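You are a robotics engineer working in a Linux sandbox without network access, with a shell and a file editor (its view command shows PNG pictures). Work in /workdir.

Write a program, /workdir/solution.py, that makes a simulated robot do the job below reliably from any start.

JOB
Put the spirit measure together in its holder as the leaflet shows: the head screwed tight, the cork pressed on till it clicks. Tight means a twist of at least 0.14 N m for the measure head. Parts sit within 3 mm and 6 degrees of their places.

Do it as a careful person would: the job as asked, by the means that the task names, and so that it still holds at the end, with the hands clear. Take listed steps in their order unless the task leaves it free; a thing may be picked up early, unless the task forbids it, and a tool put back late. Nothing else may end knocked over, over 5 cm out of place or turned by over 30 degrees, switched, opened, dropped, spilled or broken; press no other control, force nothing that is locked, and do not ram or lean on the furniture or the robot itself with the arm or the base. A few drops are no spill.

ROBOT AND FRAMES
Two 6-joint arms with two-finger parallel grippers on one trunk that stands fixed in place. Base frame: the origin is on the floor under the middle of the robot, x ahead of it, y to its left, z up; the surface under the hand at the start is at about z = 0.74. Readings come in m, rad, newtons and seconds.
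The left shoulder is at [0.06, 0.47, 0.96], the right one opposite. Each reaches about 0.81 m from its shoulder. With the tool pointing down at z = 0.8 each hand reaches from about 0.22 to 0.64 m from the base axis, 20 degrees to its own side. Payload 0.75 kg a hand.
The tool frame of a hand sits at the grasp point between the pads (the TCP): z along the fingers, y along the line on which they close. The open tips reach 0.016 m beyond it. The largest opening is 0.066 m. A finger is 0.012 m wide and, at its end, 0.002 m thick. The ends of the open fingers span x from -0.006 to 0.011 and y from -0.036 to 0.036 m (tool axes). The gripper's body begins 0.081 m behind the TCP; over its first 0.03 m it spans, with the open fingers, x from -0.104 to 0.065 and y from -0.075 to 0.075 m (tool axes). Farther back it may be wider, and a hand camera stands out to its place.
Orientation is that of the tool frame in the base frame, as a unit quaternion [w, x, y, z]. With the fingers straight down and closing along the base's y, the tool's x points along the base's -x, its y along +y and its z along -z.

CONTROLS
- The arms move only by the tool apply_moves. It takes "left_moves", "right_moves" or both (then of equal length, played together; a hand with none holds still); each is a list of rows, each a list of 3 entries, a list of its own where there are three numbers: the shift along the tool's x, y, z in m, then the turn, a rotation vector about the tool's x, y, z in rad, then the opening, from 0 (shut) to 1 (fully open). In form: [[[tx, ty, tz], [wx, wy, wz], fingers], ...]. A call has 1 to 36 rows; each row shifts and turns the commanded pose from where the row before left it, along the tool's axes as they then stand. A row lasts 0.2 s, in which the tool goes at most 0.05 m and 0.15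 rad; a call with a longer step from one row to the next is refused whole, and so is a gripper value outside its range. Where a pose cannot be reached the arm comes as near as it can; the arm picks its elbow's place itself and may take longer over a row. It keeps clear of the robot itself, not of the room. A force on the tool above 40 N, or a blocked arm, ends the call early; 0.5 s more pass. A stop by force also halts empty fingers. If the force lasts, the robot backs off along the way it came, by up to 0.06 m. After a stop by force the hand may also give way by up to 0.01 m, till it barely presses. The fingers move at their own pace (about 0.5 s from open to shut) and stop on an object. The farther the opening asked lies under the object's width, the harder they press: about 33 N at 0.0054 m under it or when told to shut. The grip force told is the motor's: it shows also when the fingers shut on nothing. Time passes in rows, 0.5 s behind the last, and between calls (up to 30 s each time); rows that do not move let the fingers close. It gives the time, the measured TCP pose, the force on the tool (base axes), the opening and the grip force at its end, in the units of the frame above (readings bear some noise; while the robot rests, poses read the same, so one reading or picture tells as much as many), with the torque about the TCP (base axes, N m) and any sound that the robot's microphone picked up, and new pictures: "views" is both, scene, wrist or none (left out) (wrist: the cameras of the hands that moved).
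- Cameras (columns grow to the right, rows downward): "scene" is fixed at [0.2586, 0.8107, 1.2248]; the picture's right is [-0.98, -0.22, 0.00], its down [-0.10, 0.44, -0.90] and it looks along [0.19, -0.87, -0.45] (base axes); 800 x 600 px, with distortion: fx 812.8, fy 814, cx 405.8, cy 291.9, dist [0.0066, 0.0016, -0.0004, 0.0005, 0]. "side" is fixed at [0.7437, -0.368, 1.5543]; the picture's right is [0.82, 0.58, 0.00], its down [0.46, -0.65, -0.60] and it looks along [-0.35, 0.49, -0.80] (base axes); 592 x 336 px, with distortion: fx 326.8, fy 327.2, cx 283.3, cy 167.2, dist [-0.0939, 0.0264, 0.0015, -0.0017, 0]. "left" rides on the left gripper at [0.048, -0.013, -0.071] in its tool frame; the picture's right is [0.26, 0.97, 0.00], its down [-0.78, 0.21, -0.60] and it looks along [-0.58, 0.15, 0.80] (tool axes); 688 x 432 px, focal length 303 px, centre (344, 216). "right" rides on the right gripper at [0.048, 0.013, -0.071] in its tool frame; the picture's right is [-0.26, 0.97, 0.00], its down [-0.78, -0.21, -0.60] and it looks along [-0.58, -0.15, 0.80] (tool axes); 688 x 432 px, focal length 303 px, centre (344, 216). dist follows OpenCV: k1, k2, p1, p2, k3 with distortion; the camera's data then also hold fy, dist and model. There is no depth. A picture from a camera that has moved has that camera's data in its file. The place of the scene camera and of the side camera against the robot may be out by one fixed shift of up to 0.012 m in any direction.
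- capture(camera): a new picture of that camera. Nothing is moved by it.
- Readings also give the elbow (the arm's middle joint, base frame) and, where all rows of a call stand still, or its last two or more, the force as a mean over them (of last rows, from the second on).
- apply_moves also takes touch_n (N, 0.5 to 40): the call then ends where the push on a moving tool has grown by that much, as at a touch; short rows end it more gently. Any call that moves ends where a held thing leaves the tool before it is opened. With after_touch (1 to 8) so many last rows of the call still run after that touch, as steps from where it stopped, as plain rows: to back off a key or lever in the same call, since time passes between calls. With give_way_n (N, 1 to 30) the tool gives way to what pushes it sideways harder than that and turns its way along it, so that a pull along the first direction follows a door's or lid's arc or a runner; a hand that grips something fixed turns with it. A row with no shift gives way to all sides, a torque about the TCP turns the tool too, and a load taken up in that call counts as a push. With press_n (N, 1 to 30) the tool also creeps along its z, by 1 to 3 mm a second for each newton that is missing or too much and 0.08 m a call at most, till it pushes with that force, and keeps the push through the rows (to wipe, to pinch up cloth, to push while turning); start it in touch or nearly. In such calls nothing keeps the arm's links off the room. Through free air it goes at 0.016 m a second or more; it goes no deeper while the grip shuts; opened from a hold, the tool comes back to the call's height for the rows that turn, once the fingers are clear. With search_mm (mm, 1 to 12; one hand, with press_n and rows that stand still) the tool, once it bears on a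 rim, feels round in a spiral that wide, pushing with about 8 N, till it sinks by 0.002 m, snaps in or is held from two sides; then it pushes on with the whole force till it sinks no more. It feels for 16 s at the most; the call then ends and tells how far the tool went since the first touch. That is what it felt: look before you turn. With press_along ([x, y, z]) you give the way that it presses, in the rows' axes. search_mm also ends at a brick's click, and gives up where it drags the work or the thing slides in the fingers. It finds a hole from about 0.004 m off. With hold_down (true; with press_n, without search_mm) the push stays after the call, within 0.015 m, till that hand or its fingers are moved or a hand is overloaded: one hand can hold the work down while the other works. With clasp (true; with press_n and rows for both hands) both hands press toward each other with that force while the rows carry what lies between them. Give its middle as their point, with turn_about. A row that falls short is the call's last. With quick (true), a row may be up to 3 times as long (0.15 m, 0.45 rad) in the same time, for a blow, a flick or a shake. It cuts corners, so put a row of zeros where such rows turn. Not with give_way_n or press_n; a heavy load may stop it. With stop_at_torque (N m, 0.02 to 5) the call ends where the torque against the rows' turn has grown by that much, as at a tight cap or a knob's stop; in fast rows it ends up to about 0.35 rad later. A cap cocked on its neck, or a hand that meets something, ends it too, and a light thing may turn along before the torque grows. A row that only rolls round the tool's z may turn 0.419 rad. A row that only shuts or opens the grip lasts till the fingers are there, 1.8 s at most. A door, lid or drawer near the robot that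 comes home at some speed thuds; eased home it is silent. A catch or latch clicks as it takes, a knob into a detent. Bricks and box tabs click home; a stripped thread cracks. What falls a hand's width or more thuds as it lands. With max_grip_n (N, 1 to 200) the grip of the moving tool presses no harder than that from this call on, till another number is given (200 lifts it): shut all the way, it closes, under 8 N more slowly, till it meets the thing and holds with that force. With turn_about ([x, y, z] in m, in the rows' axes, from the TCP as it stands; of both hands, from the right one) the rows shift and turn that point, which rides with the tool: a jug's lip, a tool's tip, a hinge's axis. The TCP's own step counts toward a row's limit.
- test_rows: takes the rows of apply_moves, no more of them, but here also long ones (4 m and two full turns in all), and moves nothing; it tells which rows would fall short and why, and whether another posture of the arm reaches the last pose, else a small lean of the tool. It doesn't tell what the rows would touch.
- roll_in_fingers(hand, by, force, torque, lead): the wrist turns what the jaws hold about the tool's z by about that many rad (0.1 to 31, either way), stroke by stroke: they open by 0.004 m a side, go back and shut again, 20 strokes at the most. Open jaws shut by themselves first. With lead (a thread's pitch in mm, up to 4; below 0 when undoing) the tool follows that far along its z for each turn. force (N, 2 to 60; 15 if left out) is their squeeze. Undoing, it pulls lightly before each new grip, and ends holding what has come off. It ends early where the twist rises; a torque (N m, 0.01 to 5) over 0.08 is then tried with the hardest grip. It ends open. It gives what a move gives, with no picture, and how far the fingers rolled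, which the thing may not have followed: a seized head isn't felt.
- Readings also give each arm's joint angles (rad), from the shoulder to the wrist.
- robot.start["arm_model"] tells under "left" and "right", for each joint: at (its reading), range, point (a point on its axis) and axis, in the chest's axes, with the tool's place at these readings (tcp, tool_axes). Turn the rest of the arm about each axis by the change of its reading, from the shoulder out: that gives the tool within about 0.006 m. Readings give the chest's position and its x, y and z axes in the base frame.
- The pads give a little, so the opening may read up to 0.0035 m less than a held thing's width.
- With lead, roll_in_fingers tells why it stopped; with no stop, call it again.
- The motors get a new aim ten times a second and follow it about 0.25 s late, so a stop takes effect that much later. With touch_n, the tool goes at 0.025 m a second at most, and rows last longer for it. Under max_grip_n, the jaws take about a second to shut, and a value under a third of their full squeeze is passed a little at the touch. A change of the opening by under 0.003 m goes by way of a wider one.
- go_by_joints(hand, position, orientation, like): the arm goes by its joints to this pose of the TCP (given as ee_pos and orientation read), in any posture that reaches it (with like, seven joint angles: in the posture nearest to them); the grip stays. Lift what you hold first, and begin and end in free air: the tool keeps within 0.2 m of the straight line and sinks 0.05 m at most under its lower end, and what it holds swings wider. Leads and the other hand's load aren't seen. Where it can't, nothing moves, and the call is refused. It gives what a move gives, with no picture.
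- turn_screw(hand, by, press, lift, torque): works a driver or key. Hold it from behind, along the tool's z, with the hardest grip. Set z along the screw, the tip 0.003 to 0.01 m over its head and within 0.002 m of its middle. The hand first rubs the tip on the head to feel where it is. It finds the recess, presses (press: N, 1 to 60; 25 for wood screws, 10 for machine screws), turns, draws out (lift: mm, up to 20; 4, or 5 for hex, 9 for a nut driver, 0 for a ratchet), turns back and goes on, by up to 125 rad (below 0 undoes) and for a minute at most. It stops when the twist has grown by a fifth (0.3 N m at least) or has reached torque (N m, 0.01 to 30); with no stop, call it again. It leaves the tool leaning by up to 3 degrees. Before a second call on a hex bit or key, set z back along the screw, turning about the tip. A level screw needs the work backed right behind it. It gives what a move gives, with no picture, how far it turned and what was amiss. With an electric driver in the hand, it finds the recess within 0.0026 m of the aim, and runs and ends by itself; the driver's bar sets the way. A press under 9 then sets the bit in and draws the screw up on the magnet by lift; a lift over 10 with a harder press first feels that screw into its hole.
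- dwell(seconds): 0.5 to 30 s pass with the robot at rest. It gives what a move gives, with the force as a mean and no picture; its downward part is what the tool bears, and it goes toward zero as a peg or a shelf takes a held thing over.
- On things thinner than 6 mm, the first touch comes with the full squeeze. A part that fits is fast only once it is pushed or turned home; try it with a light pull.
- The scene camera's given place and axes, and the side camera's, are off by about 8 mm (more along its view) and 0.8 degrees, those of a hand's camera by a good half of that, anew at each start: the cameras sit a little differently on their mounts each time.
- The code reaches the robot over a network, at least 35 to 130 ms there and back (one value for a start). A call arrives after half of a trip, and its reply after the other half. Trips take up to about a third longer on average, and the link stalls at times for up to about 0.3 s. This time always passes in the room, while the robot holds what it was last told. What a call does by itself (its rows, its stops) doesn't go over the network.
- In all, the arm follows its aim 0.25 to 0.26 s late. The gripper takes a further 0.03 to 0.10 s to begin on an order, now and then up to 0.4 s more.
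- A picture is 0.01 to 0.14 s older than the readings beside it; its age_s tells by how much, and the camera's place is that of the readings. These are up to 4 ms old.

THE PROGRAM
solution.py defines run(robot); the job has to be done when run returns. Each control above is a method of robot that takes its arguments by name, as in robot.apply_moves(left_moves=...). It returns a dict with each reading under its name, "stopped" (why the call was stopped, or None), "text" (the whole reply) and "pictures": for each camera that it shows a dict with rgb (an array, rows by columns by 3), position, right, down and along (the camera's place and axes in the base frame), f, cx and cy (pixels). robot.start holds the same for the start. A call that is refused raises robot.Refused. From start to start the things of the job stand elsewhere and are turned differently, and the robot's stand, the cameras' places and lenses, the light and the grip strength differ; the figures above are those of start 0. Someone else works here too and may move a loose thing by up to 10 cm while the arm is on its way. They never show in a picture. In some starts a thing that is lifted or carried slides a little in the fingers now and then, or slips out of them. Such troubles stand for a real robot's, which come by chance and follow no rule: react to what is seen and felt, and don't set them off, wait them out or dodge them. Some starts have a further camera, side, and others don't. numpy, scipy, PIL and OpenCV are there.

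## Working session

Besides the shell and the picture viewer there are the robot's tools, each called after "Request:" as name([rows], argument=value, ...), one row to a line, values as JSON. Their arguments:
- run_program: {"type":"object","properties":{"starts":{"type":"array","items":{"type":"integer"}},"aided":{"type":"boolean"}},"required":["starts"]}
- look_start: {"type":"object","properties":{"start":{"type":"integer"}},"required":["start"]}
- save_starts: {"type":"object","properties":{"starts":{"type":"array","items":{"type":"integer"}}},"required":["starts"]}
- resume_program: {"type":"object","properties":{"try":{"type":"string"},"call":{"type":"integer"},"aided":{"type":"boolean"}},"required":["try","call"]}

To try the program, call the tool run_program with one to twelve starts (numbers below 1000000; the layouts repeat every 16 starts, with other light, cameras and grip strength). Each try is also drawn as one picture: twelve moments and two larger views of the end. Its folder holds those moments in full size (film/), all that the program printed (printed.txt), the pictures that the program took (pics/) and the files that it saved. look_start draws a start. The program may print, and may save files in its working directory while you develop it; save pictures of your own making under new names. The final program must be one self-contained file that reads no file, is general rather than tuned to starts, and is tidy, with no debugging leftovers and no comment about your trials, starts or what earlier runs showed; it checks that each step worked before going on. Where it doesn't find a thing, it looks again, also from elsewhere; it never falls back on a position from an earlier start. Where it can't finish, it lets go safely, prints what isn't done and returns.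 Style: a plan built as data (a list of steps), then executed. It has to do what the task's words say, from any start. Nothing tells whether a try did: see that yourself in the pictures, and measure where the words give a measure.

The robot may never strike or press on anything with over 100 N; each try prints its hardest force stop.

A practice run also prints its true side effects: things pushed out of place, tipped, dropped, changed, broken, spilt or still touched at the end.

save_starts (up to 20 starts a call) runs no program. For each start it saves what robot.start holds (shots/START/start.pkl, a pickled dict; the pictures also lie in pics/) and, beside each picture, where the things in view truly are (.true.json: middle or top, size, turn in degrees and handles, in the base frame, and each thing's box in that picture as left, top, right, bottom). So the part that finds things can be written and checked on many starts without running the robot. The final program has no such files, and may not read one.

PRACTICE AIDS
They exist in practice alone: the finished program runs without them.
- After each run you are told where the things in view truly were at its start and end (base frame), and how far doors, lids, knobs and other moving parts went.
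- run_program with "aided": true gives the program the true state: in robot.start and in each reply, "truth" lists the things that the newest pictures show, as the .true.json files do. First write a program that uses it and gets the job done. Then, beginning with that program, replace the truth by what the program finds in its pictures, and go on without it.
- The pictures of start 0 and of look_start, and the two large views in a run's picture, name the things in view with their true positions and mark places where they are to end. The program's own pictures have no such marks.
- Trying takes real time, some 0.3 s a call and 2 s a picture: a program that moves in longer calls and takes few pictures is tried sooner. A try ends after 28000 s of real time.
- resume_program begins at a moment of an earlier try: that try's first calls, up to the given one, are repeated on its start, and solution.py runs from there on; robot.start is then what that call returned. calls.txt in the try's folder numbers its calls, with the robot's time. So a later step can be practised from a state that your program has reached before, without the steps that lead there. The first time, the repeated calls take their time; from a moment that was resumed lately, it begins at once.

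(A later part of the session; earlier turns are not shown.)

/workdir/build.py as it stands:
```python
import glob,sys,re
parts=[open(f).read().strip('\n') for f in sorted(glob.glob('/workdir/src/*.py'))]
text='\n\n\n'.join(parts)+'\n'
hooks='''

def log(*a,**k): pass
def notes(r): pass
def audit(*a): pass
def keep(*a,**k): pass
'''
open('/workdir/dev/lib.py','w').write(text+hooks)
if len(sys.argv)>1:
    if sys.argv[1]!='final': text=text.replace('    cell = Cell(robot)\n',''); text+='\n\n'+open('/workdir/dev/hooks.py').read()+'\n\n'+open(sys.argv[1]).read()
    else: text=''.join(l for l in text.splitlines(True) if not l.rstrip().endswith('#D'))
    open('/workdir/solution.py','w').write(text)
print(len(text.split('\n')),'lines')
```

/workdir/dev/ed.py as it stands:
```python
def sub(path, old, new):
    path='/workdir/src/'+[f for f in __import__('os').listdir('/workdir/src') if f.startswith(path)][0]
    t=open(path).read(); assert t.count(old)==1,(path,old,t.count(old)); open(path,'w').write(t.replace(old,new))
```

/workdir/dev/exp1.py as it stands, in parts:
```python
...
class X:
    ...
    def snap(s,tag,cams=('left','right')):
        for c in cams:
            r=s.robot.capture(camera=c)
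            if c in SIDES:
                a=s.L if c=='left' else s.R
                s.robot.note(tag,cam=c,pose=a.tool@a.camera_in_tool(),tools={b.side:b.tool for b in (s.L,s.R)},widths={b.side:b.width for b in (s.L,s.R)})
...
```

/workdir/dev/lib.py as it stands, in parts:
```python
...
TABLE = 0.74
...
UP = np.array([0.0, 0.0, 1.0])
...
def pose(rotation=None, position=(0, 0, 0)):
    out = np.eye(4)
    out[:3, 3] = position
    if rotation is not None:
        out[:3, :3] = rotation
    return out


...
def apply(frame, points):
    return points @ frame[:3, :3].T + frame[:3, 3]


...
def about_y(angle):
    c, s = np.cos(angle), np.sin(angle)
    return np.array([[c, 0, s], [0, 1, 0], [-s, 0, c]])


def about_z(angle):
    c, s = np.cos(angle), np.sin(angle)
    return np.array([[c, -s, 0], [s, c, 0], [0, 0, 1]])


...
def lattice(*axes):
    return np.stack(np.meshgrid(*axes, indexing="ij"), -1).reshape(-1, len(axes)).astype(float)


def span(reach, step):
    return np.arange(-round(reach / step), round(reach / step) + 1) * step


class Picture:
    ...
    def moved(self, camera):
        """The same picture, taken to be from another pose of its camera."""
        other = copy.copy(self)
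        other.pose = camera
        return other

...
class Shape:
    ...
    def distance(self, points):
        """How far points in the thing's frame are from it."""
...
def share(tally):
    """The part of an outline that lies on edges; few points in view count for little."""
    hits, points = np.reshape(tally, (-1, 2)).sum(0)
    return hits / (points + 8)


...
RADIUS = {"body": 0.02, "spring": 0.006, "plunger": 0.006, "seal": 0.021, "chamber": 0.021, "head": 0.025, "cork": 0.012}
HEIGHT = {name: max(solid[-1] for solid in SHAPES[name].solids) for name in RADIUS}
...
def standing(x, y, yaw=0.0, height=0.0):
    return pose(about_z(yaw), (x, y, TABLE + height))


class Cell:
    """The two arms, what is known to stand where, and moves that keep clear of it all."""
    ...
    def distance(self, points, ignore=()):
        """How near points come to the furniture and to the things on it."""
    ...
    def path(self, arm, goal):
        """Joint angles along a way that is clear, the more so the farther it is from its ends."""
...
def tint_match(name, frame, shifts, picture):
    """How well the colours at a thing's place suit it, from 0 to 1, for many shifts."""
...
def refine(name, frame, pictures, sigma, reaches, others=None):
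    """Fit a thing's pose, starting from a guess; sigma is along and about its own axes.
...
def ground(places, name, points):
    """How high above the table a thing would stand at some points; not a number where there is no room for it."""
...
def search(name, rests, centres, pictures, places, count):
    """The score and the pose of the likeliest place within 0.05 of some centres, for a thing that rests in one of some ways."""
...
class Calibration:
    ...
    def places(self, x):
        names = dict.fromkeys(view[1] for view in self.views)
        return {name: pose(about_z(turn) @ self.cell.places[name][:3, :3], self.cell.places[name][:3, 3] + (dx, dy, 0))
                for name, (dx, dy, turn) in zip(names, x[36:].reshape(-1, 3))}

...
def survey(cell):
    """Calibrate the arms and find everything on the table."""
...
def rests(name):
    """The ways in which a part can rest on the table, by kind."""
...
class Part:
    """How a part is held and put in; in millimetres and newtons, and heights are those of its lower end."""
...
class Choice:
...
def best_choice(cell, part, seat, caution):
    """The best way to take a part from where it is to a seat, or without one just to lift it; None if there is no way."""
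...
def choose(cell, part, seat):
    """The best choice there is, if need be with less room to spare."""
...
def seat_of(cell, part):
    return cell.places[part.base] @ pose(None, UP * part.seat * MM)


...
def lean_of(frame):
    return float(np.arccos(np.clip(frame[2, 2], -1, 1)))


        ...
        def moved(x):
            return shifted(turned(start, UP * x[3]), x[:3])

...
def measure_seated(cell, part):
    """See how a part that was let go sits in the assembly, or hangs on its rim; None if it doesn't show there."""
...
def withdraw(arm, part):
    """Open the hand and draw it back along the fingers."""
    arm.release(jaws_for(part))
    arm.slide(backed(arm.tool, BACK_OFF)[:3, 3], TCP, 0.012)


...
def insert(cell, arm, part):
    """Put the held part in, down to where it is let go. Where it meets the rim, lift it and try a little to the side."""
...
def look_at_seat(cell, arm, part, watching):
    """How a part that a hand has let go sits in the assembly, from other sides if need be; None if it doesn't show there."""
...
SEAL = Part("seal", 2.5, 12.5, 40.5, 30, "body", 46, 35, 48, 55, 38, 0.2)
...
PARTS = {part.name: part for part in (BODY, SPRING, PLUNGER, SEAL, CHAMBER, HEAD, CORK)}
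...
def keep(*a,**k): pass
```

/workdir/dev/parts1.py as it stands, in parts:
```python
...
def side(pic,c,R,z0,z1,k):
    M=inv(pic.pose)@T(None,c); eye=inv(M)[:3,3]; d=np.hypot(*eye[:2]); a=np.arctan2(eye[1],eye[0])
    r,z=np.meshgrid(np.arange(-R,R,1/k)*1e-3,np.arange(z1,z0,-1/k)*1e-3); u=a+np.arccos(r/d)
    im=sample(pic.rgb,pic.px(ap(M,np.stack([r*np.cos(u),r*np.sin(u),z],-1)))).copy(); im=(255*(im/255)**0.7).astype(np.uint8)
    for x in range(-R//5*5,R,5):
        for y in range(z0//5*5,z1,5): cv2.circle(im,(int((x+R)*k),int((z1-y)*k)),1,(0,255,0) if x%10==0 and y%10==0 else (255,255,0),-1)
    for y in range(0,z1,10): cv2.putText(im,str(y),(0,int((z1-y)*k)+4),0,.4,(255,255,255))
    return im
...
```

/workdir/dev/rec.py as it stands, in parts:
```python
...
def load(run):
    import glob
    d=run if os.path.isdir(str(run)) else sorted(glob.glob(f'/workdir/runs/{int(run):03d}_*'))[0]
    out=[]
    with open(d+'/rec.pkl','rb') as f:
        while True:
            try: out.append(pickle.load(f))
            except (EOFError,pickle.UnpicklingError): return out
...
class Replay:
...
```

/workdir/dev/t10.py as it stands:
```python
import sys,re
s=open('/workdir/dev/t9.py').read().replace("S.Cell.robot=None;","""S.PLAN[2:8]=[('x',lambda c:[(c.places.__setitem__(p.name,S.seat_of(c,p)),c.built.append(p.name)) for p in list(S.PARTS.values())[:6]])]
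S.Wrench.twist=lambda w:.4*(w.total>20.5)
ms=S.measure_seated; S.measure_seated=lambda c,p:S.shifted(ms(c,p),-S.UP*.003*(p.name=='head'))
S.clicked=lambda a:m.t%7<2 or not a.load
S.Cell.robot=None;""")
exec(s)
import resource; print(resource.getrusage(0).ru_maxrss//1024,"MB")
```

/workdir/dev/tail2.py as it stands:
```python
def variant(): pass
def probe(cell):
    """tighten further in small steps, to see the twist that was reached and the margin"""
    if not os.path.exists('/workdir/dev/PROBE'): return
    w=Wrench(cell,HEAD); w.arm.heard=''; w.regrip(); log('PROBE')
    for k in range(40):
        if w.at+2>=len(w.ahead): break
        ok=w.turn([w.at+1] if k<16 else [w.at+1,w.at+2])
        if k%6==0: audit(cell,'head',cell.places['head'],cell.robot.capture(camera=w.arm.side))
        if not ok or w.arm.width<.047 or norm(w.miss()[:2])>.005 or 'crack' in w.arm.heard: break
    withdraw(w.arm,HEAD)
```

```bash
cd /workdir/dev; cat > /tmp/e3.py <<'EOF'
from ed import sub
sub('95', 'Part("seal", 2.5, 12.5, 40.5, 30,', 'Part("seal", 2.5, 10.5, 40.5, 20,')
sub('80', '''    room = cell.distance(apply(tool, cloud[ends]), ignore) + 0.004
    room = min(room, apply(tool, cloud[ends])[:, 2].min() - TABLE + 0.008)
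''', '''    room = cell.distance(apply(tool, cloud[ends]), ignore) + 0.004
    sunk = max(0, TABLE - apply(tool, cloud[ends])[:, 2].min())
''')
sub('80', '''    if room < 0.006 * caution:
''', '''    if room < 0.006 * caution or sunk > 0.008:
''')
sub('80', '''2 * np.exp(-room / 0.008) + 0.05 * askew ** 2''', '''2 * np.exp(-room / 0.008) + 150 * sunk + 0.05 * askew ** 2''')
sub('82', '''                          [0.002, 0.002, 0.0007, 0.05 if len(turns) > 1 else 1e-4], [5, 4, 3, 2])
        return share(tally) * min(1, 0.5 + np.mean(tint_match(name, moved(x), np.zeros((1, 3)), picture))), moved(x)''',
'''                          [0.002, 0.002, 0.003 if name == "seal" else 0.0007, 0.05 if len(turns) > 1 else 1e-4], [5, 4, 3, 2])
        return share(tally) * min(1, 0.5 + tint_of(name, moved(x), picture)), moved(x)''')
sub('60', '''            tint = np.mean(tint_match(name, fitted, np.zeros((1, 3)), picture))
            verdicts.append((picture, fitted, information, share(tally) * min(1, 0.5 + tint)))''',
'''            verdicts.append((picture, fitted, information, share(tally) * min(1, 0.5 + tint_of(name, fitted, picture))))''')
sub('60', '''def scan(name,''', '''def tint_of(name, frame, picture):
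    return float(np.mean(tint_match(name, frame, np.zeros((1, 3)), picture)))


def scan(name,''')
sub('82', '''    frame, score = max(results, key=lambda result: result[1])
''', '''    if part.name == "seal":
        results = [(frame, score * min(1, 1.5 * sum(tint_of("seal", frame, picture) for picture in pictures)))
                   for frame, score in results]
    frame, score = max(results, key=lambda result: result[1])
''')
sub('85', '''    withdraw(arm, part)
    frame = measure_seated(cell, part) if sunk else look_at_seat(cell, arm, part, True)
''', '''    watching = arm.load is not None
    withdraw(arm, part)
    frame = measure_seated(cell, part) if sunk else look_at_seat(cell, arm, part, watching)
''')
sub('75', '''        kinds.append([pose(about_z(turn)) @ flat for turn in np.arange(18) * np.pi / 9])
''', '''        kinds.append([pose(about_z(turn)) @ flat for turn in np.arange(18) * np.pi / 9])
    if name == "seal":
        leaning = [pose(about_y(lean), UP * RADIUS[name] * np.sin(lean)) for lean in (0.35, 0.7, 1.05, 1.4)]
        kinds.append([pose(about_z(turn)) @ rest for rest in leaning for turn in np.arange(12) * np.pi / 6])
''')
sub('60', '''        if name == "seal" and TABLE + ground(others, name, frame[None, :3, 3])[0] > frame[2, 3] + 0.009:
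            continue
''', '''        if name == "seal" and frame[2, 2] < 0.98:
            frame = refine(name, frame, views, [0.004] * 3 + [0.2, 0.2, 1e-4], [8, 6, 4, 3, 2], others)[0]
        elif name == "seal" and TABLE + ground(others, name, frame[None, :3, 3])[0] > frame[2, 3] + 0.009:
            continue
''')
sub('75', '''        results = [search(name, kind, tiles, pictures, cell.places, 10) for kind in rests(name)]
''', '''        results = [search(name, kind, tiles, pictures, cell.places, 10) for kind in rests(name)]
        keep("find", cell, name=name, pictures=pictures, tiles=tiles)  #D
''')
EOF
PYTHONPATH=. python /tmp/e3.py; cd ..; python build.py dev/tail2.py; cd dev; sed -n '/^def fit(/,/^def share/p' ../src/30_*; cat > q4.py <<'EOF'
import sys,time; sys.path.insert(0,'/workdir/dev')
import lib, snap, glob, re, numpy as np
from lib import *
import rec
lib.log=print
r=rec.Replay('/workdir/runs/028_start55'); c=Cell(r); la=lib.look_around; P=[]
lib.look_around=lambda *a:(P.extend(la(*a)),P)[1]
survey(c); t=time.time()
for kind in rests('seal'): print(search('seal',kind,c.places['seal'][:2,3]+lattice(span(.1,.1),span(.1,.1)),P[:6],c.places,10),time.time()-t)
for n in PARTS:
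    ch=choose(c,PARTS[n],seat_of(c,PARTS[n])); print(n,ch.arm.side,round(ch.cost,2),round(np.arccos(-ch.grasp[2,2]),2))
    if n=='seal':
        for fr in (standing(.5,-.1),standing(.55,-.05)@rests('seal')[1][27],standing(.55,-.05)@rests('seal')[1][40],standing(.55,-.05)@rests('seal')[1][15]):
            c.places[n]=fr; ch=choose(c,PARTS[n],seat_of(c,PARTS[n])); c2=choose(c,PARTS[n],None); print('   ',round(lean_of(fr),2),ch and (ch.arm.side,round(ch.cost,2),round(np.arccos(-ch.grasp[2,2]),2)),c2 and c2.cost)
    c.places[n]=seat_of(c,PARTS[n]); c.built.append(n)
EOF
timeout 400 python q4.py | tail -24 & timeout 400 python t10.py 5 | tail -4; sed -i 's/^S.PLAN\[0\]=.*/S.PLAN[0]=(S.PLAN[0][0],survey); S.SHOWN=-1; del S.PLAN[8]/' t9.py; timeout 400 python t9.py 9 | tail -3; wait
```

```text
2164 lines
def fit(sights, sigma, reaches, start=None):
    """Find the x, near zero within sigma, for which the outlines sights(x) lie on the pictures' edges.

    Gives x, its information matrix, and for each sight the points on an edge and the points in view.
    """
    prior = np.diag(1 / np.square(sigma))
    x = np.zeros(len(prior)) if start is None else np.array(start, float)
    for reach in reaches:
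        nudged, rows = [sights(x + 1e-6 * axis) for axis in np.eye(len(x))], []
        for k, sight in enumerate(sights(x)):
            picture = sight.trace().picture
            moves = np.array([picture.pixels(apply(other[k].frame, sight.points)) for other in nudged]) - sight.pixels
            rows.append(((moves * sight.normals).sum(2).T / 1e-6, *picture.edges(sight.pixels, sight.normals, reach)))
        slopes, offsets, clarity = (np.concatenate(column) for column in zip(*rows))
        step, scale = np.zeros(len(x)), max(0.5, reach / 4)
        for _ in range(4):
            weights = clarity / (scale ** 2 + (offsets - slopes @ step) ** 2) / 4
            information = slopes.T @ (slopes * weights[:, None]) + prior
            step = np.linalg.solve(information, slopes.T @ (weights * offsets) - prior @ x)
        x = x + step
    tally = np.array([((clear * (np.abs(off - slope @ step) < 0.9)).sum(), len(off)) for slope, off, clear in rows])
    return x, information, tally


def share(tally):
The measure is put together.
t 544.4 cpu 10
588 1870
159 MB
search head 0.6282300256413266
search plunger 0.5466008822861783
search chamber 0.6755494887666749
search body 0.5889834631089003
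search spring 0.4210698062723333
(np.float64(0.4911420900300986), array([[ 1.        ,  0.        ,  0.        ,  0.4495171 ],
       [ 0.        ,  1.        ,  0.        , -0.17310499],
       [ 0.        ,  0.        ,  1.        ,  0.758     ],
       [ 0.        ,  0.        ,  0.        ,  1.        ]])) 0.8344228267669678
(np.float64(0.5749169755377145), array([[-0.86728104,  0.49746283,  0.01882356,  0.44939476],
       [-0.49679997, -0.867305  ,  0.03117399, -0.17337311],
       [ 0.03183367,  0.01768506,  0.99933671,  0.75820454],
       [ 0.        ,  0.        ,  0.        ,  1.        ]])) 5.923387765884399
body left 0.11 0.48
spring left 0.72 0.6
plunger right 0.27 0.73
seal right 0.39 0.6
    0.0 ('right', np.float64(3.0), np.float64(0.6)) 1.8890665590181515
    1.05 ('right', np.float64(1.46), np.float64(1.23)) 1.8909588623081306
    1.4 None None
    0.7 ('right', np.float64(1.1), np.float64(1.1)) 1.301476270583068
chamber left 0.18 0.23
head left 0.23 0.48
cork right 0.43 0.73
Stopped: the cork does not click. Not done: press the cork on.
t 708.2 cpu 72
1232 1918
```

```bash
cd /workdir/dev; cat > q5.py <<'EOF'
import sys,time; sys.path.insert(0,'/workdir/dev')
import lib, snap, glob, re, numpy as np
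from lib import *
c=snap.load(glob.glob('/workdir/runs/028_start48/keep/*check_5*')[0])['cell']; print({k:v[:2,3].round(2) for k,v in c.places.items()})
for lean in (0,1.0,1.25,1.45):
    o=[]
    for t in np.arange(12)*np.pi/6:
        c.places['seal']=standing(.52,-.1,t)@pose(about_y(lean),UP*.021*np.sin(lean)); ch=choose(c,SEAL,seat_of(c,SEAL)); c2=ch or choose(c,SEAL,None)
        o.append('%s%.1f/%.1f'%(ch.arm.side[0],ch.cost,np.arccos(-ch.grasp[2,2])) if ch else 'aside' if c2 else 'none')
        if not lean: break
    print(lean,o,flush=True)
EOF
timeout 400 python q5.py
```

```text
{'holder': array([0.48, 0.08]), 'leaflet': array([0.68, 0.06]), 'board': array([ 0.41, -0.18]), 'seal': array([ 0.4 , -0.24]), 'cork': array([ 0.54, -0.01]), 'head': array([0.39, 0.23]), 'chamber': array([0.62, 0.22]), 'body': array([0.48, 0.08]), 'spring': array([0.48, 0.08]), 'plunger': array([0.48, 0.08])}
0 ['r1.6/0.6']
1.0 ['r0.8/1.1', 'r0.8/1.2', 'r0.8/1.2', 'r0.8/1.1', 'r0.8/1.0', 'r0.6/0.7', 'r0.6/0.7', 'r1.5/0.6', 'r1.0/0.6', 'r0.6/0.7', 'r0.6/0.7', 'r0.8/1.0']
1.25 ['none', 'none', 'none', 'none', 'r2.8/1.2', 'r0.8/0.7', 'r0.6/0.7', 'r1.3/0.7', 'r0.9/0.7', 'r0.7/0.7', 'r1.2/0.9', 'none']
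1.45 ['none', 'none', 'none', 'none', 'l3.0/0.6', 'r0.9/0.9', 'r0.7/0.7', 'r1.4/1.0', 'r1.0/1.0', 'r0.7/0.7', 'r1.3/1.1', 'none']
```

```bash
cd /workdir/dev; cat > /tmp/e4.py <<'EOF'
from ed import sub
sub('80', '''        choice = best_choice(cell, part, seat, caution)
        if choice:
            return choice
''', '''        choice = best_choice(cell, part, seat, caution)
        if not choice and part is SEAL and cell.places[part.name][2, 2] < 0.45:
            cell.places[part.name] = cell.places[part.name] @ pose(about_y(np.pi), UP * HEIGHT[part.name])
            choice = best_choice(cell, part, seat, caution)
        if choice:
            return choice
''')
sub('80', '''    """The best choice there is, if need be with less room to spare."""''', '''    """The best choice there is, if need be with less room to spare; a seal that stands on edge may go in either face up."""''')
EOF
PYTHONPATH=. python /tmp/e4.py; cd ..; python build.py dev/tail2.py; cd dev; timeout 400 python q5.py | tail -2 & timeout 400 python t10.py 5 | tail -4; wait; ls PROBE; rm -rf /tmp/m /tmp/m0 /tmp/m14
```

```text
2167 lines
The measure is put together.
t 53.4 cpu 7
82 168
159 MB
1.25 ['r0.7/1.1', 'none', 'r1.7/1.1', 'r0.8/1.1', 'r2.2/1.2', 'r0.8/0.7', 'r0.6/0.7', 'r1.3/0.7', 'r0.9/0.7', 'r0.7/0.7', 'r1.2/0.9', 'r1.2/1.1']
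1.45 ['r0.8/0.9', 'r1.7/1.2', 'r1.2/1.2', 'r0.9/1.0', 'r1.6/1.2', 'r0.9/0.9', 'r0.7/0.7', 'r1.4/1.0', 'r1.0/1.0', 'r0.7/0.7', 'r1.3/1.1', 'r1.1/1.1']
ls: cannot access 'PROBE': No such file or directory
```

```bash
cd /workdir/dev; cat t10.py | tail -25; tail -20 /tmp/m5/log.txt | cut -c1-150
```

```text
import sys,re
s=open('/workdir/dev/t9.py').read().replace("S.Cell.robot=None;","""S.PLAN[2:8]=[('x',lambda c:[(c.places.__setitem__(p.name,S.seat_of(c,p)),c.built.append(p.name)) for p in list(S.PARTS.values())[:6]])]
S.Wrench.twist=lambda w:.4*(w.total>20.5)
ms=S.measure_seated; S.measure_seated=lambda c,p:S.shifted(ms(c,p),-S.UP*.003*(p.name=='head'))
S.clicked=lambda a:m.t%7<2 or not a.load
S.Cell.robot=None;""")
exec(s)
import resource; print(resource.getrusage(0).ru_maxrss//1024,"MB")
  sight cork 0.1 [-5.5 -2.4 -0.1]
  sight cork 0.04 [-1.3 -1.5  0. ]
  grip cork True 0.023 0.0
  watch 25 [-0.11  0.19  0.02] own [-0.06 -0.04  0.07]
  anchors 0/6 0/0 0/0 0/0 11/190 3/110 | cork 0.04 6/109 0/27 moved [ 0.6 -0.  -0.3] axis [-0.01 -0.02] size [ 0.3 -0.1]
  cpu 0.5
  line_up 1 [-0.    -0.001  0.   ] tilt 0.35
  land 0.0,0.0,3.0 0.0,-0.0,0.2 rot [ 1. -0. -0.]
  anchors 0/18 0/0 0/15 0/0 8/187 3/110 | cork 0.03 5/110 0/31 moved [-0.9  0.1  0.4] axis [ 0. -0.] size [-1.  0.]
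  cpu 0.3
  land -0.0,0.0,0.2 rot [0. 0. 0.]
  down 14 -0.0,0.0,30,0 -0.0,0.0,26,0 -0.0,0.2,22,-0 -0.0,0.3,17,-0 -0.0,0.3,13,-0 -0.0,0.4,9,-0 -0.0,0.5,5,-0 0.1,0.5,3,-0
  anchors 0/46 0/0 3/51 0/0 4/181 3/73 | cork 0.04 5/114 1/35 moved [-0.5  1.8 -1.1] axis [-0. -0.] size [ 0.1 -0.2]
  cpu 0.4
  in True [0.1 0.5 3.2] axis [-0. -0.] t 42.0
  anchors 0/0 0/41 0/0 1/40 3/83 9/161 | cork 0.03 1/63 3/86 moved [ 0.5 -0.2  1.8] axis [-0.  0.] size [-0.3 -0.1]
  cpu 0.3
SEATED (array([0., 0., 0.]), 0.0)
CLICKED 
CHECK step 4 call 47 t 45.0 cpu 7
```

Request:
run_program(starts=[64,65,66,67,68,70,71,72,73,74], aided=true)

```text
start 64: the program ran to its end; ended at 780 s after 478 calls; force stops 0; side effects: none; picture: runs/032_start64/film.png
truly, at the start (base frame, m): measure body middle [0.409, 0.341, 0.787], turned -67.0 degrees; measure spring middle [0.558, 0.085, 0.751], turned 25.0 degrees; brass plunger middle [0.582, -0.217, 0.763], turned -53.0 degrees; red seal middle [0.395, -0.237, 0.76], turned -103.0 degrees; clear chamber middle [0.614, 0.22, 0.758], turned -66.0 degrees; measure head middle [0.389, 0.236, 0.765], turned 154.0 degrees; tapered cork middle [0.536, -0.01, 0.752], turned 179.0 degrees; draining board middle [0.409, -0.177, 0.751], turned -103.0 degrees
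truly, at the end (base frame, m): measure body middle [0.48, 0.079, 0.795], turned -90.0 degrees; measure spring middle [0.48, 0.08, 0.805], turned 113.0 degrees; brass plunger middle [0.48, 0.08, 0.825], turned -86.0 degrees; red seal middle [0.48, 0.079, 0.796], turned -150.0 degrees; clear chamber middle [0.48, 0.079, 0.817], turned -119.0 degrees; measure head middle [0.48, 0.079, 0.854], turned 116.0 degrees; tapered cork middle [0.48, 0.079, 0.866], turned 148.0 degrees; draining board middle [0.408, -0.178, 0.751], turned -104.0 degrees
The measure is put together.
t 780.0 cpu 93

start 65: the program ran to its end; ended at 944 s after 636 calls; force stops 0; side effects: none; picture: runs/032_start65/film.png
truly, at the start (base frame, m): measure body middle [0.565, 0.284, 0.787], turned 50.0 degrees; measure spring middle [0.614, -0.045, 0.751], turned 178.0 degrees; brass plunger middle [0.486, -0.081, 0.763], turned 76.0 degrees; red seal middle [0.359, -0.185, 0.76], turned -111.0 degrees; clear chamber middle [0.46, 0.096, 0.758], turned -71.0 degrees; measure head middle [0.455, 0.275, 0.765], turned -10.0 degrees; tapered cork middle [0.542, -0.16, 0.752], turned 124.0 degrees; blue tasting glass middle [0.58, -0.97, 0.77], turned -90.0 degrees; green tasting glass middle [0.49, -1.05, 0.77], turned -90.0 degrees; clear tasting glass middle [0.59, -1.06, 0.77], turned -90.0 degrees; blue tasting glass middle [0.49, -1.14, 0.77], turned -90.0 degrees
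truly, at the end (base frame, m): measure body middle [0.529, 0.031, 0.795], turned 90.0 degrees; brass plunger middle [0.529, 0.03, 0.825], turned 51.0 degrees; red seal middle [0.529, 0.031, 0.796], turned -19.0 degrees; clear chamber middle [0.529, 0.03, 0.817], turned -118.0 degrees; measure head middle [0.529, 0.031, 0.854], turned -64.0 degrees; tapered cork middle [0.529, 0.031, 0.866], turned -165.0 degrees; draining board middle [0.377, -0.13, 0.751], turned -112.0 degrees
The measure is put together.
t 943.6 cpu 104

start 66: the program ran to its end; ended at 803 s after 518 calls; force stops 0; side effects: none; picture: runs/032_start66/film.png
truly, at the start (base frame, m): measure body middle [0.568, 0.023, 0.787], turned 73.0 degrees; measure spring middle [0.504, -0.106, 0.751], turned -142.0 degrees; brass plunger middle [0.527, -0.163, 0.763], turned 119.0 degrees; red seal middle [0.49, -0.378, 0.76], turned -102.0 degrees; clear chamber middle [0.444, 0.097, 0.758], turned -155.0 degrees; measure head middle [0.523, 0.163, 0.765], turned -102.0 degrees; tapered cork middle [0.376, 0.043, 0.752], turned 144.0 degrees
truly, at the end (base frame, m): measure body middle [0.48, -0.02, 0.795], turned 90.0 degrees; measure spring middle [0.481, -0.02, 0.805], turned -178.0 degrees; brass plunger middle [0.481, -0.02, 0.825], turned 111.0 degrees; red seal middle [0.48, -0.021, 0.796], turned -120.0 degrees; clear chamber middle [0.48, -0.021, 0.817], turned 152.0 degrees; measure head middle [0.48, -0.02, 0.854], turned 100.0 degrees; tapered cork middle [0.48, -0.02, 0.866], turned 153.0 degrees; draining board middle [0.502, -0.317, 0.751], turned -102.0 degrees
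The measure is put together.
t 802.5 cpu 98

start 67: the program ran to its end; ended at 853 s after 538 calls; force stops 0; side effects: none; picture: runs/032_start67/film.png
truly, at the start (base frame, m): measure body middle [0.432, 0.109, 0.787], turned -108.0 degrees; measure spring middle [0.538, -0.068, 0.751], turned 67.0 degrees; brass plunger middle [0.438, -0.173, 0.763], turned -84.0 degrees; red seal middle [0.623, -0.265, 0.76], turned -86.0 degrees; clear chamber middle [0.479, 0.424, 0.758], turned -39.0 degrees; measure head middle [0.64, 0.358, 0.765], turned -75.0 degrees; tapered cork middle [0.419, -0.071, 0.752], turned -63.0 degrees; draining board middle [0.619, -0.203, 0.751], turned -86.0 degrees
truly, at the end (base frame, m): measure body middle [0.53, 0.029, 0.795], turned -90.0 degrees; brass plunger middle [0.53, 0.03, 0.825], turned -48.0 degrees; red seal middle [0.53, 0.029, 0.796], turned -91.0 degrees; clear chamber middle [0.53, 0.03, 0.817], turned -146.0 degrees; measure head middle [0.53, 0.029, 0.854], turned 142.0 degrees; tapered cork middle [0.53, 0.029, 0.866], turned -39.0 degrees
The measure is put together.
t 853.2 cpu 90

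start 68: the program ran to its end; ended at 774 s after 489 calls; force stops 0; side effects: none; picture: runs/032_start68/film.png
truly, at the start (base frame, m): measure body middle [0.549, -0.067, 0.787], turned -38.0 degrees; measure spring middle [0.51, 0.059, 0.751], turned -137.0 degrees; brass plunger middle [0.354, -0.214, 0.763], turned -65.0 degrees; red seal middle [0.508, -0.349, 0.76], turned -92.0 degrees; clear chamber middle [0.486, 0.107, 0.758], turned 1.0 degrees; measure head middle [0.335, 0.031, 0.765], turned -39.0 degrees; tapered cork middle [0.411, -0.202, 0.752], turned 139.0 degrees; draining board middle [0.51, -0.287, 0.751], turned -92.0 degrees; leaflet middle [0.706, -0.194, 0.873], turned -89.0 degrees
truly, at the end (base frame, m): measure body middle [0.48, -0.071, 0.795], turned -90.0 degrees; measure spring middle [0.48, -0.071, 0.805], turned 175.0 degrees; brass plunger middle [0.481, -0.07, 0.825], turned 0.0 degrees; red seal middle [0.48, -0.071, 0.796], turned -122.0 degrees; clear chamber middle [0.48, -0.071, 0.817], turned 39.0 degrees; measure head middle [0.48, -0.071, 0.854], turned -131.0 degrees; tapered cork middle [0.48, -0.071, 0.866], turned -153.0 degrees; draining board middle [0.51, -0.287, 0.751], turned -92.0 degrees
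The measure is put together.
t 773.7 cpu 90

start 70: the program ran to its end; ended at 723 s after 451 calls; force stops 0; side effects: none; picture: runs/032_start70/film.png
truly, at the start (base frame, m): measure body middle [0.449, 0.253, 0.787], turned -38.0 degrees; measure spring middle [0.547, -0.142, 0.751], turned -3.0 degrees; brass plunger middle [0.471, -0.157, 0.763], turned -91.0 degrees; red seal middle [0.377, -0.226, 0.76], turned -89.0 degrees; clear chamber middle [0.303, 0.133, 0.758], turned 9.0 degrees; measure head middle [0.415, 0.08, 0.765], turned 4.0 degrees; tapered cork middle [0.525, -0.227, 0.752], turned 90.0 degrees; draining board middle [0.376, -0.164, 0.751], turned -89.0 degrees
truly, at the end (base frame, m): measure body middle [0.48, -0.02, 0.795], turned -90.0 degrees; measure spring middle [0.481, -0.02, 0.805], turned 11.0 degrees; brass plunger middle [0.481, -0.02, 0.825], turned -26.0 degrees; red seal middle [0.481, -0.021, 0.796], turned -152.0 degrees; clear chamber middle [0.48, -0.021, 0.817], turned 83.0 degrees; measure head middle [0.48, -0.02, 0.854], turned -142.0 degrees; tapered cork middle [0.48, -0.02, 0.866], turned 62.0 degrees; draining board middle [0.378, -0.163, 0.751], turned -88.0 degrees
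The measure is put together.
t 723.4 cpu 96

start 71: the program ran to its end; ended at 832 s after 554 calls; force stops 0; side effects: none; picture: runs/032_start71/film.png
truly, at the start (base frame, m): measure body middle [0.588, 0.242, 0.787], turned -169.0 degrees; measure spring middle [0.615, 0.086, 0.751], turned -48.0 degrees; brass plunger middle [0.502, -0.272, 0.763], turned 57.0 degrees; red seal middle [0.451, -0.167, 0.76], turned -99.0 degrees; clear chamber middle [0.362, 0.137, 0.758], turned -48.0 degrees; measure head middle [0.664, 0.353, 0.765], turned -145.0 degrees; tapered cork middle [0.576, -0.176, 0.752], turned -10.0 degrees; draining board middle [0.461, -0.106, 0.751], turned -99.0 degrees
truly, at the end (base frame, m): measure body middle [0.479, 0.08, 0.795], turned 90.0 degrees; brass plunger middle [0.48, 0.079, 0.825], turned 25.0 degrees; red seal middle [0.479, 0.08, 0.796], turned -153.0 degrees; clear chamber middle [0.479, 0.08, 0.817], turned 1.0 degrees; measure head middle [0.479, 0.08, 0.854], turned 53.0 degrees; tapered cork middle [0.479, 0.08, 0.866], turned -38.0 degrees; draining board middle [0.459, -0.106, 0.751], turned -100.0 degrees
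The measure is put together.
t 832.1 cpu 92

start 72: the program ran to its end; ended at 841 s after 494 calls; force stops 0; side effects: none; picture: runs/032_start72/film.png
truly, at the start (base frame, m): measure body middle [0.357, 0.141, 0.787], turned -117.0 degrees; measure spring middle [0.346, 0.073, 0.751], turned -11.0 degrees; brass plunger middle [0.586, 0.021, 0.763], turned -2.0 degrees; red seal middle [0.374, -0.207, 0.76], turned -72.0 degrees; clear chamber middle [0.344, 0.287, 0.758], turned -179.0 degrees; measure head middle [0.461, 0.415, 0.765], turned -81.0 degrees; tapered cork middle [0.55, -0.188, 0.752], turned -112.0 degrees; draining board middle [0.355, -0.148, 0.751], turned -72.0 degrees
truly, at the end (base frame, m): measure body middle [0.48, 0.079, 0.795], turned -90.0 degrees; measure spring middle [0.479, 0.079, 0.805], turned 136.0 degrees; brass plunger middle [0.48, 0.079, 0.825], turned 23.0 degrees; red seal middle [0.479, 0.08, 0.796], turned -117.0 degrees; clear chamber middle [0.48, 0.08, 0.817], turned -111.0 degrees; measure head middle [0.48, 0.079, 0.854], turned 80.0 degrees; tapered cork middle [0.48, 0.079, 0.866], turned -142.0 degrees; draining board middle [0.356, -0.148, 0.751], turned -71.0 degrees
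The measure is put together.
t 841.1 cpu 101

start 73: the program ran to its end; ended at 942 s after 629 calls; force stops 0; side effects: none; picture: runs/032_start73/film.png
truly, at the start (base frame, m): measure body middle [0.371, 0.145, 0.787], turned 24.0 degrees; measure spring middle [0.372, -0.177, 0.759], turned 157.0 degrees; brass plunger middle [0.538, -0.054, 0.763], turned 91.0 degrees; red seal middle [0.385, -0.262, 0.76], turned -58.0 degrees; clear chamber middle [0.32, 0.312, 0.758], turned 153.0 degrees; measure head middle [0.515, 0.362, 0.765], turned 163.0 degrees; tapered cork middle [0.545, -0.113, 0.752], turned -95.0 degrees; draining board middle [0.353, -0.21, 0.751], turned -58.0 degrees
truly, at the end (base frame, m): measure body middle [0.479, 0.03, 0.795], turned 90.0 degrees; brass plunger middle [0.48, 0.029, 0.825], turned 86.0 degrees; red seal middle [0.48, 0.03, 0.796], turned -81.0 degrees; clear chamber middle [0.479, 0.029, 0.817], turned -138.0 degrees; measure head middle [0.479, 0.03, 0.854], turned 83.0 degrees; tapered cork middle [0.479, 0.03, 0.866], turned -115.0 degrees; draining board middle [0.35, -0.21, 0.751], turned -60.0 degrees
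The measure is put together.
t 942.0 cpu 107

start 74: the program ran to its end; ended at 994 s after 629 calls; force stops 0; side effects: none; picture: runs/032_start74/film.png
truly, at the start (base frame, m): measure body middle [0.413, -0.148, 0.787], turned 80.0 degrees; measure spring middle [0.501, -0.059, 0.751], turned -102.0 degrees; brass plunger middle [0.354, -0.153, 0.763], turned -39.0 degrees; red seal middle [0.56, -0.249, 0.76], turned -74.0 degrees; clear chamber middle [0.387, 0.336, 0.758], turned -172.0 degrees; measure head middle [0.409, 0.146, 0.765], turned -131.0 degrees; tapered cork middle [0.421, -0.215, 0.752], turned -70.0 degrees; draining board middle [0.543, -0.189, 0.751], turned -74.0 degrees
truly, at the end (base frame, m): measure body middle [0.48, 0.03, 0.795], turned 90.0 degrees; measure spring middle [0.479, 0.03, 0.805], turned -125.0 degrees; brass plunger middle [0.48, 0.03, 0.825], turned -102.0 degrees; red seal middle [0.48, 0.03, 0.796], turned -93.0 degrees; clear chamber middle [0.48, 0.029, 0.817], turned 85.0 degrees; measure head middle [0.48, 0.03, 0.854], turned 68.0 degrees; tapered cork middle [0.48, 0.03, 0.866], turned -2.0 degrees; draining board middle [0.543, -0.189, 0.751], turned -74.0 degrees
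The measure is put together.
t 993.6 cpu 100
```

```bash
cd /workdir; cat dev/ov.sh; bash dev/ov.sh 032 | cut -c1-420
```

```text
for d in runs/$1_*; do echo "$(basename $d): $(grep -E '^(FIT|LOST|SLIP|BAD|PUT|SCREW|CLICK|  in |find|STOP|JAM|search again)' $d/log.txt | awk '/^FIT/{printf "\n   %s %s: ",$2,$3;next} /^  in/{printf "%s ",substr($2,1,1);next} {printf "[%s] ",substr($0,1,52)}')"; done
032_start64: 
   body left: T 
   spring left: T 
   plunger right: T 
   seal right: T 
   chamber left: T 
   head left: T [SCREW left 96 tilt 0.23 t 466.0] [SCREWED True 20.649864082453693 [ 0.  -0.1 -5. ]] 
   cork right: T [CLICKED snap] 
032_start65: 
   body left: [SLIPPED] 
   spring right: F T 
   plunger right: T 
   seal right: F F [BAD GRIP the seal does not go in] [PUT DOWN seal [0.3205 0.0404 0.747 ] [-0.0129 -0.032] 
   seal left: F T 
   chamber left: T 
   head left: T [SCREW left 88 tilt 0.6 t 637.8] [SCREWED True 20.650986023903823 [-0.1  0.1 -5.2]] 
   cork right: T [CLICKED snap] 
032_start66: 
   body left: T 
   spring right: [LOST spring] [find again spring [np.float64(0.4241623257995714), n] 
   spring right: F T 
   plunger right: T 
   seal right: T 
   chamber left: T 
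   head left: T [SCREW right 96 tilt 0.48 t 493.3] [SCREWED True 20.760872791872373 [ 0.8 -0.1 -5.3]] 
   cork right: T [CLICKED snap] 
032_start67: 
   body left: T 
   spring right: T 
   plunger right: T 
   seal right: T 
   chamber left: T 
   head left: [STOP left stopped in row 9 (left hand): the held thi] [SLIPPED] [LOST head] [find again head [np.float64(0.5059931176797761)] [[0] 
   head left: T [SCREW left 79 tilt 0.6 t 518.4] [SCREWED True 20.613553980314588 [ 0.3  0.1 -5.2]] 
   cork right: T [CLICKED snap] 
032_start68: 
   body right: T 
   spring right: T 
   plunger right: T 
   seal right: T 
   chamber left: T 
   head right: T [SCREW right 96 tilt 0.23 t 457.6] [SCREWED True 20.706107912861025 [ 0.2 -0.5 -4.5]] 
   cork right: T [CLICKED snap] 
032_start70: 
   body left: T 
   spring right: T 
   plunger right: T 
   seal right: T 
   chamber left: T 
   head left: T [SCREW right 96 tilt 0.48 t 438.3] [SCREWED True 20.57624717436081 [ 0.3 -0.  -4.9]] 
   cork right: T [CLICKED snap] 
032_start71: 
   body left: T 
   spring left: T 
   plunger right: T 
   seal right: F F T 
   chamber left: T 
   head left: T [SCREW left 96 tilt 0.23 t 511.6] [SCREWED True 20.706665956972017 [ 0.1 -0.5 -4.6]] 
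   cork right: T [CLICKED snap] 
032_start72: [search again spring 0.5094054537151036] 
   body left: T 
   spring left: [LOST spring] [find again spring [np.float64(0.3269597190676546), n] 
   spring left: T 
   plunger right: T 
   seal right: T 
   chamber left: T 
   head left: T [SCREW left 96 tilt 0.23 t 539.3] [SCREWED True 20.736713317625906 [ 0.3 -0.1 -5.3]] 
   cork right: T [CLICKED snap] 
032_start73: [search again spring 0.4265569029000326] 
   body left: T 
   spring right: F F F F F T 
   plunger right: T 
   seal right: F T 
   chamber left: T 
   head left: T [SCREW left 96 tilt 0.48 t 651.1] [SCREWED True 20.654493484308244 [ 0.3 -0.  -5. ]] 
   cork right: T [CLICKED snap] 
032_start74: 
   body right: F F F T 
   spring right: T 
   plunger right: T 
   seal right: T 
   chamber left: T 
   head left: T [SCREW left 96 tilt 0.48 t 676.4] [SCREWED True 20.65739799508888 [ 0.2 -0.2 -4.6]] 
   cork right: T [CLICKED snap] 
```

```bash
cd /workdir/runs; f() { awk "/^FIT $2/{c++} c>=1{print} /^CHECK/{if(c)exit}" 032_start$1/log.txt | sed -e 's/anchors [0-9\/ ]*|/|/' -e 's/ size.*//' | cut -c1-$3; }; echo 65; f 65 body 170; echo 73; f 73 spring 170
```

```text
65
FIT body left 0.14 tilt 0.48 t 124.5
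  sight body 0.49 [ 2.5 -1.1 -0.2]
  sight body 0.51 [-0.6  1.   0.2]
  grip body True 0.0176 23.3
  watch 25 [-0.02 -0.19  0.01] own [-0.07  0.03  0.09]
  | body 0.54 168/301 109/193 moved [-0.4 -0.2  0.5] axis [-0.   -0.01]
   TRUE body [0.528, 0.029, 0.82] 90.0 1 err [ 0.4  6.3 -1.3] body err [ 0.  0. -0.] 1
  line_up 0 [-0.011  0.001 -0.005] tilt 0.48
SLIPPED
  watch 25 [-0.01 -0.19  0.08] own [-0.1   0.04  0.17]
  | body 0.58 109/193 154/247 moved [ 0.1 -0.1 -0.3] axis [0.01 0.01]
   TRUE body [0.53, 0.031, 0.795] 90.0 0 err [ 0.6  5.1 -0.3] body err [ 0.  0. -0.] 0
SEATED (array([ 0.1, -0.1, -0.3]), 0.01)
CHECK step 3 call 77 t 164.1 cpu 55
73
FIT spring right 0.72 tilt 0.48 t 179.8
  sight spring 0.68 [1.  0.6 0. ]
  sight spring 0.5 [-0.4  0.2  0.1]
  grip spring True 0.0109 16.4
  watch 25 [-0.09  0.19  0.03] own [-0.06 -0.05  0.06]
  | spring 0.42 132/251 23/64 moved [ 0.2 -0.1  0.2] axis [0.   0.02]
   TRUE spring [0.479, 0.027, 0.856] -164.0 1 err [ 4.8  4.9 -1.6] body err [3.4 3.8 0. ] 0
  line_up 2 [-0.004 -0.002  0.   ] tilt 0.48
  land -0.2,0.7,8.9 -0.9,-0.6,1.2 rot [ 7. -1. -1.]
  | spring 0.45 147/248 24/69 moved [0.  0.1 0.1] axis [-0.   -0.01]
   TRUE spring [0.476, 0.028, 0.863] -164.0 1 err [ 5.   5.4 -1.4] body err [3.4 3.8 0. ] 0
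  land -1.0,0.9,0.9 -0.3,-0.1,0.1 rot [ 7. -1.  0.]
  down 13 -0.3,-0.1,53,0 -0.0,-0.5,49,0 1.0,-0.2,46,2 1.9,0.7,46,5 1.7,1.0,46,9 0.9,0.6,46,9 -0.2,1.0,46,9 -0.2,1.0,46,9
  in False [-0.2  1.  45.7] axis [-0.02 -0.03] t 236.3
  | spring 0.46 145/248 26/68 moved [-0.5 -0.4  0.1] axis [0.05 0.04]
   TRUE spring [0.474, 0.027, 0.865] -164.0 4 err [ 5.4  5.2 -1.7] body err [3.4 3.8 0. ] 0
  line_up 1 [ 0.002 -0.004 -0.   ] tilt 0.5
  land 2.2,-0.3,2.2 -1.2,0.9,-0.0 0.4,-0.6,-0.2 rot [13. -9.  6.]
  | spring 0.49 147/248 30/69 moved [ 0.   0.2 -0.2] axis [ 0. -0.]
   TRUE spring [0.477, 0.028, 0.861] -164.0 1 err [ 5.7  6.1 -1.1] body err [3.4 3.8 0. ] 0
  land 0.8,0.5,-0.6 -0.8,0.5,1.0 0.7,0.0,-0.0 -0.4,-0.4,0.8 rot [ 11. -12.   3.]
  down 13 -0.4,-0.4,53,0 -0.3,-0.6,48,-1 0.3,0.1,46,1 1.5,1.3,46,5 1.8,1.9,46,8 0.8,1.7,46,9 -1.2,1.5,46,9 -1.2,1.5,46,9
  in False [-0.9  1.9 45.7] axis [-0.03 -0.04] t 266.8
  | spring 0.41 145/251 19/67 moved [-0.7 -0.6  0.5] axis [0.04 0.04]
   TRUE spring [0.474, 0.024, 0.865] -164.0 4 err [ 5.3  5.  -1.4] body err [3.4 3.8 0. ] 0
  line_up 1 [-0.009  0.001  0.   ] tilt 0.54
  land -1.8,-0.5,-1.6 0.2,-0.4,-0.8 rot [ 9. -9.  0.]
  | spring 0.43 142/248 22/65 moved [-0.3 -0.5  0.5] axis [0.01 0.  ]
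   TRUE spring [0.476, 0.027, 0.859] -164.0 1 err [5.5 5.6 0.1] body err [3.4 3.8 0. ] 0
  land 0.0,-0.3,-1.6 -0.2,0.3,1.7 0.3,-0.2,-0.5 rot [ 10. -11.   1.]
  down 12 0.3,-0.2,52,-0 -0.2,-0.9,46,-2 0.7,-0.2,46,2 2.0,1.4,47,6 2.3,1.6,46,9 0.6,1.4,46,9 0.2,1.2,46,9
  in False [-0.3  0.6 46.2] axis [-0.03 -0.03] t 297.2
  | spring 0.42 127/254 26/66 moved [-1.  -0.1 -1.6] axis [0.05 0.04]
   TRUE spring [0.471, 0.024, 0.864] -164.0 4 err [ 5.1  5.8 -3.9] body err [3.4 4.8 0. ] 0
  line_up 3 [-0.004  0.006 -0.   ] tilt 0.57
  land -0.5,-1.6,-6.8 0.1,0.1,-1.1 rot [ 1.  0. -0.]
  | spring 0.43 136/252 27/74 moved [0.4 0.3 0.5] axis [0.02 0.02]
   TRUE spring [0.478, 0.03, 0.86] -164.0 1 err [ 5.2  5.8 -1. ] body err [3.4 4.8 0. ] 0
  land -0.1,0.9,-0.0 -0.3,0.4,-0.9 -0.4,0.4,0.2 -0.5,0.2,-0.2 rot [-1.  3.  4.]
  down 13 -0.5,0.2,52,-0 -0.5,0.3,49,0 -0.2,-0.1,45,1 1.3,1.0,46,5 2.3,1.7,46,9 0.7,1.5,45,9 -0.9,0.9,45,9 -0.9,0.9,45,9
  in False [-0.1  1.8 45.3] axis [-0.01 -0.02] t 327.6
  | spring 0.41 135/252 22/69 moved [-0.4 -0.7  0.4] axis [0.03 0.04]
   TRUE spring [0.475, 0.027, 0.866] -164.0 3 err [ 5.5  5.6 -1.7] body err [3.4 3.8 0. ] 0
  line_up 1 [ 0.004 -0.006  0.   ] tilt 0.58
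  land 1.9,-1.0,5.0 0.3,0.5,1.4 rot [ 8. -9.  1.]
  | spring 0.46 146/250 25/64 moved [-0.1 -0.5  0.2] axis [-0.01 -0.  ]
   TRUE spring [0.476, 0.029, 0.863] -164.0 0 err [ 5.5  5.4 -0.8] body err [3.4 3.8 0. ] 0
  land -0.1,1.5,2.0 0.6,-0.2,-0.3 0.7,-1.3,0.2 -0.4,0.0,-0.1 rot [ 9. -7. -2.]
  down 12 -0.4,0.0,52,0 -0.4,-0.2,49,1 -0.3,-0.5,46,2 0.8,0.2,46,6 1.9,1.0,46,9 1.5,1.7,46,9 1.3,1.7,46,9
  in False [ 0.7  2.2 45.7] axis [-0.02 -0.03] t 354.1
  | spring 0.45 162/254 20/64 moved [-0.7 -0.3  0.3] axis [0.03 0.04]
   TRUE spring [0.475, 0.028, 0.864] -164.0 3 err [ 4.7  5.2 -1.4] body err [3.4 3.8 0. ] 0
  line_up 1 [-0.     0.003  0.   ] tilt 0.61
  land 0.1,-1.5,1.4 -0.8,0.4,0.1 rot [ 8. -4. -5.]
  | spring 0.48 166/255 22/63 moved [-0.4 -0.5  0.1] axis [0.   0.01]
   TRUE spring [0.477, 0.028, 0.862] -164.0 1 err [ 4.1  5.6 -1.5] body err [3.4 3.8 0. ] 0
  land -0.4,0.7,-0.3 0.2,0.2,-0.2 rot [10. -5. -3.]
  down 8 0.2,0.2,52,-0 0.6,0.2,51,0 0.3,-0.1,48,0 0.2,-0.3,46,-0 0.7,0.2,46,2 1.2,0.4,46,4 0.6,-0.2,42,1 0.5,-0.0,39,1 0.5,-0.0,39,1
  | spring 0.54 106/181 2/3 moved [ 0.  -0.7  0.9] axis [-0.01  0.  ]
   TRUE spring [0.479, 0.028, 0.846] -164.0 0 err [ 4.1  4.8 -0.5] body err [4.4 4.8 0. ] 1
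  in True [ 1.1 -0.7 39.3] axis [-0.01 -0.01] t 373.6
  | spring 0.22 27/78 16/117 moved [-1.9 -1.5 35.6] axis [ 0.01 -0.  ]
  | spring 0.18 39/150 24/232 moved [ 1.9 -1.9  0.4] axis [-0. -0.]
   TRUE spring [0.479, 0.029, 0.805] -146.0 0 err [ 2.6  3.3 35.6] body err [3.4 4.8 0. ] 0
SEATED None
CHECK step 4 call 262 t 379.5 cpu 74
```

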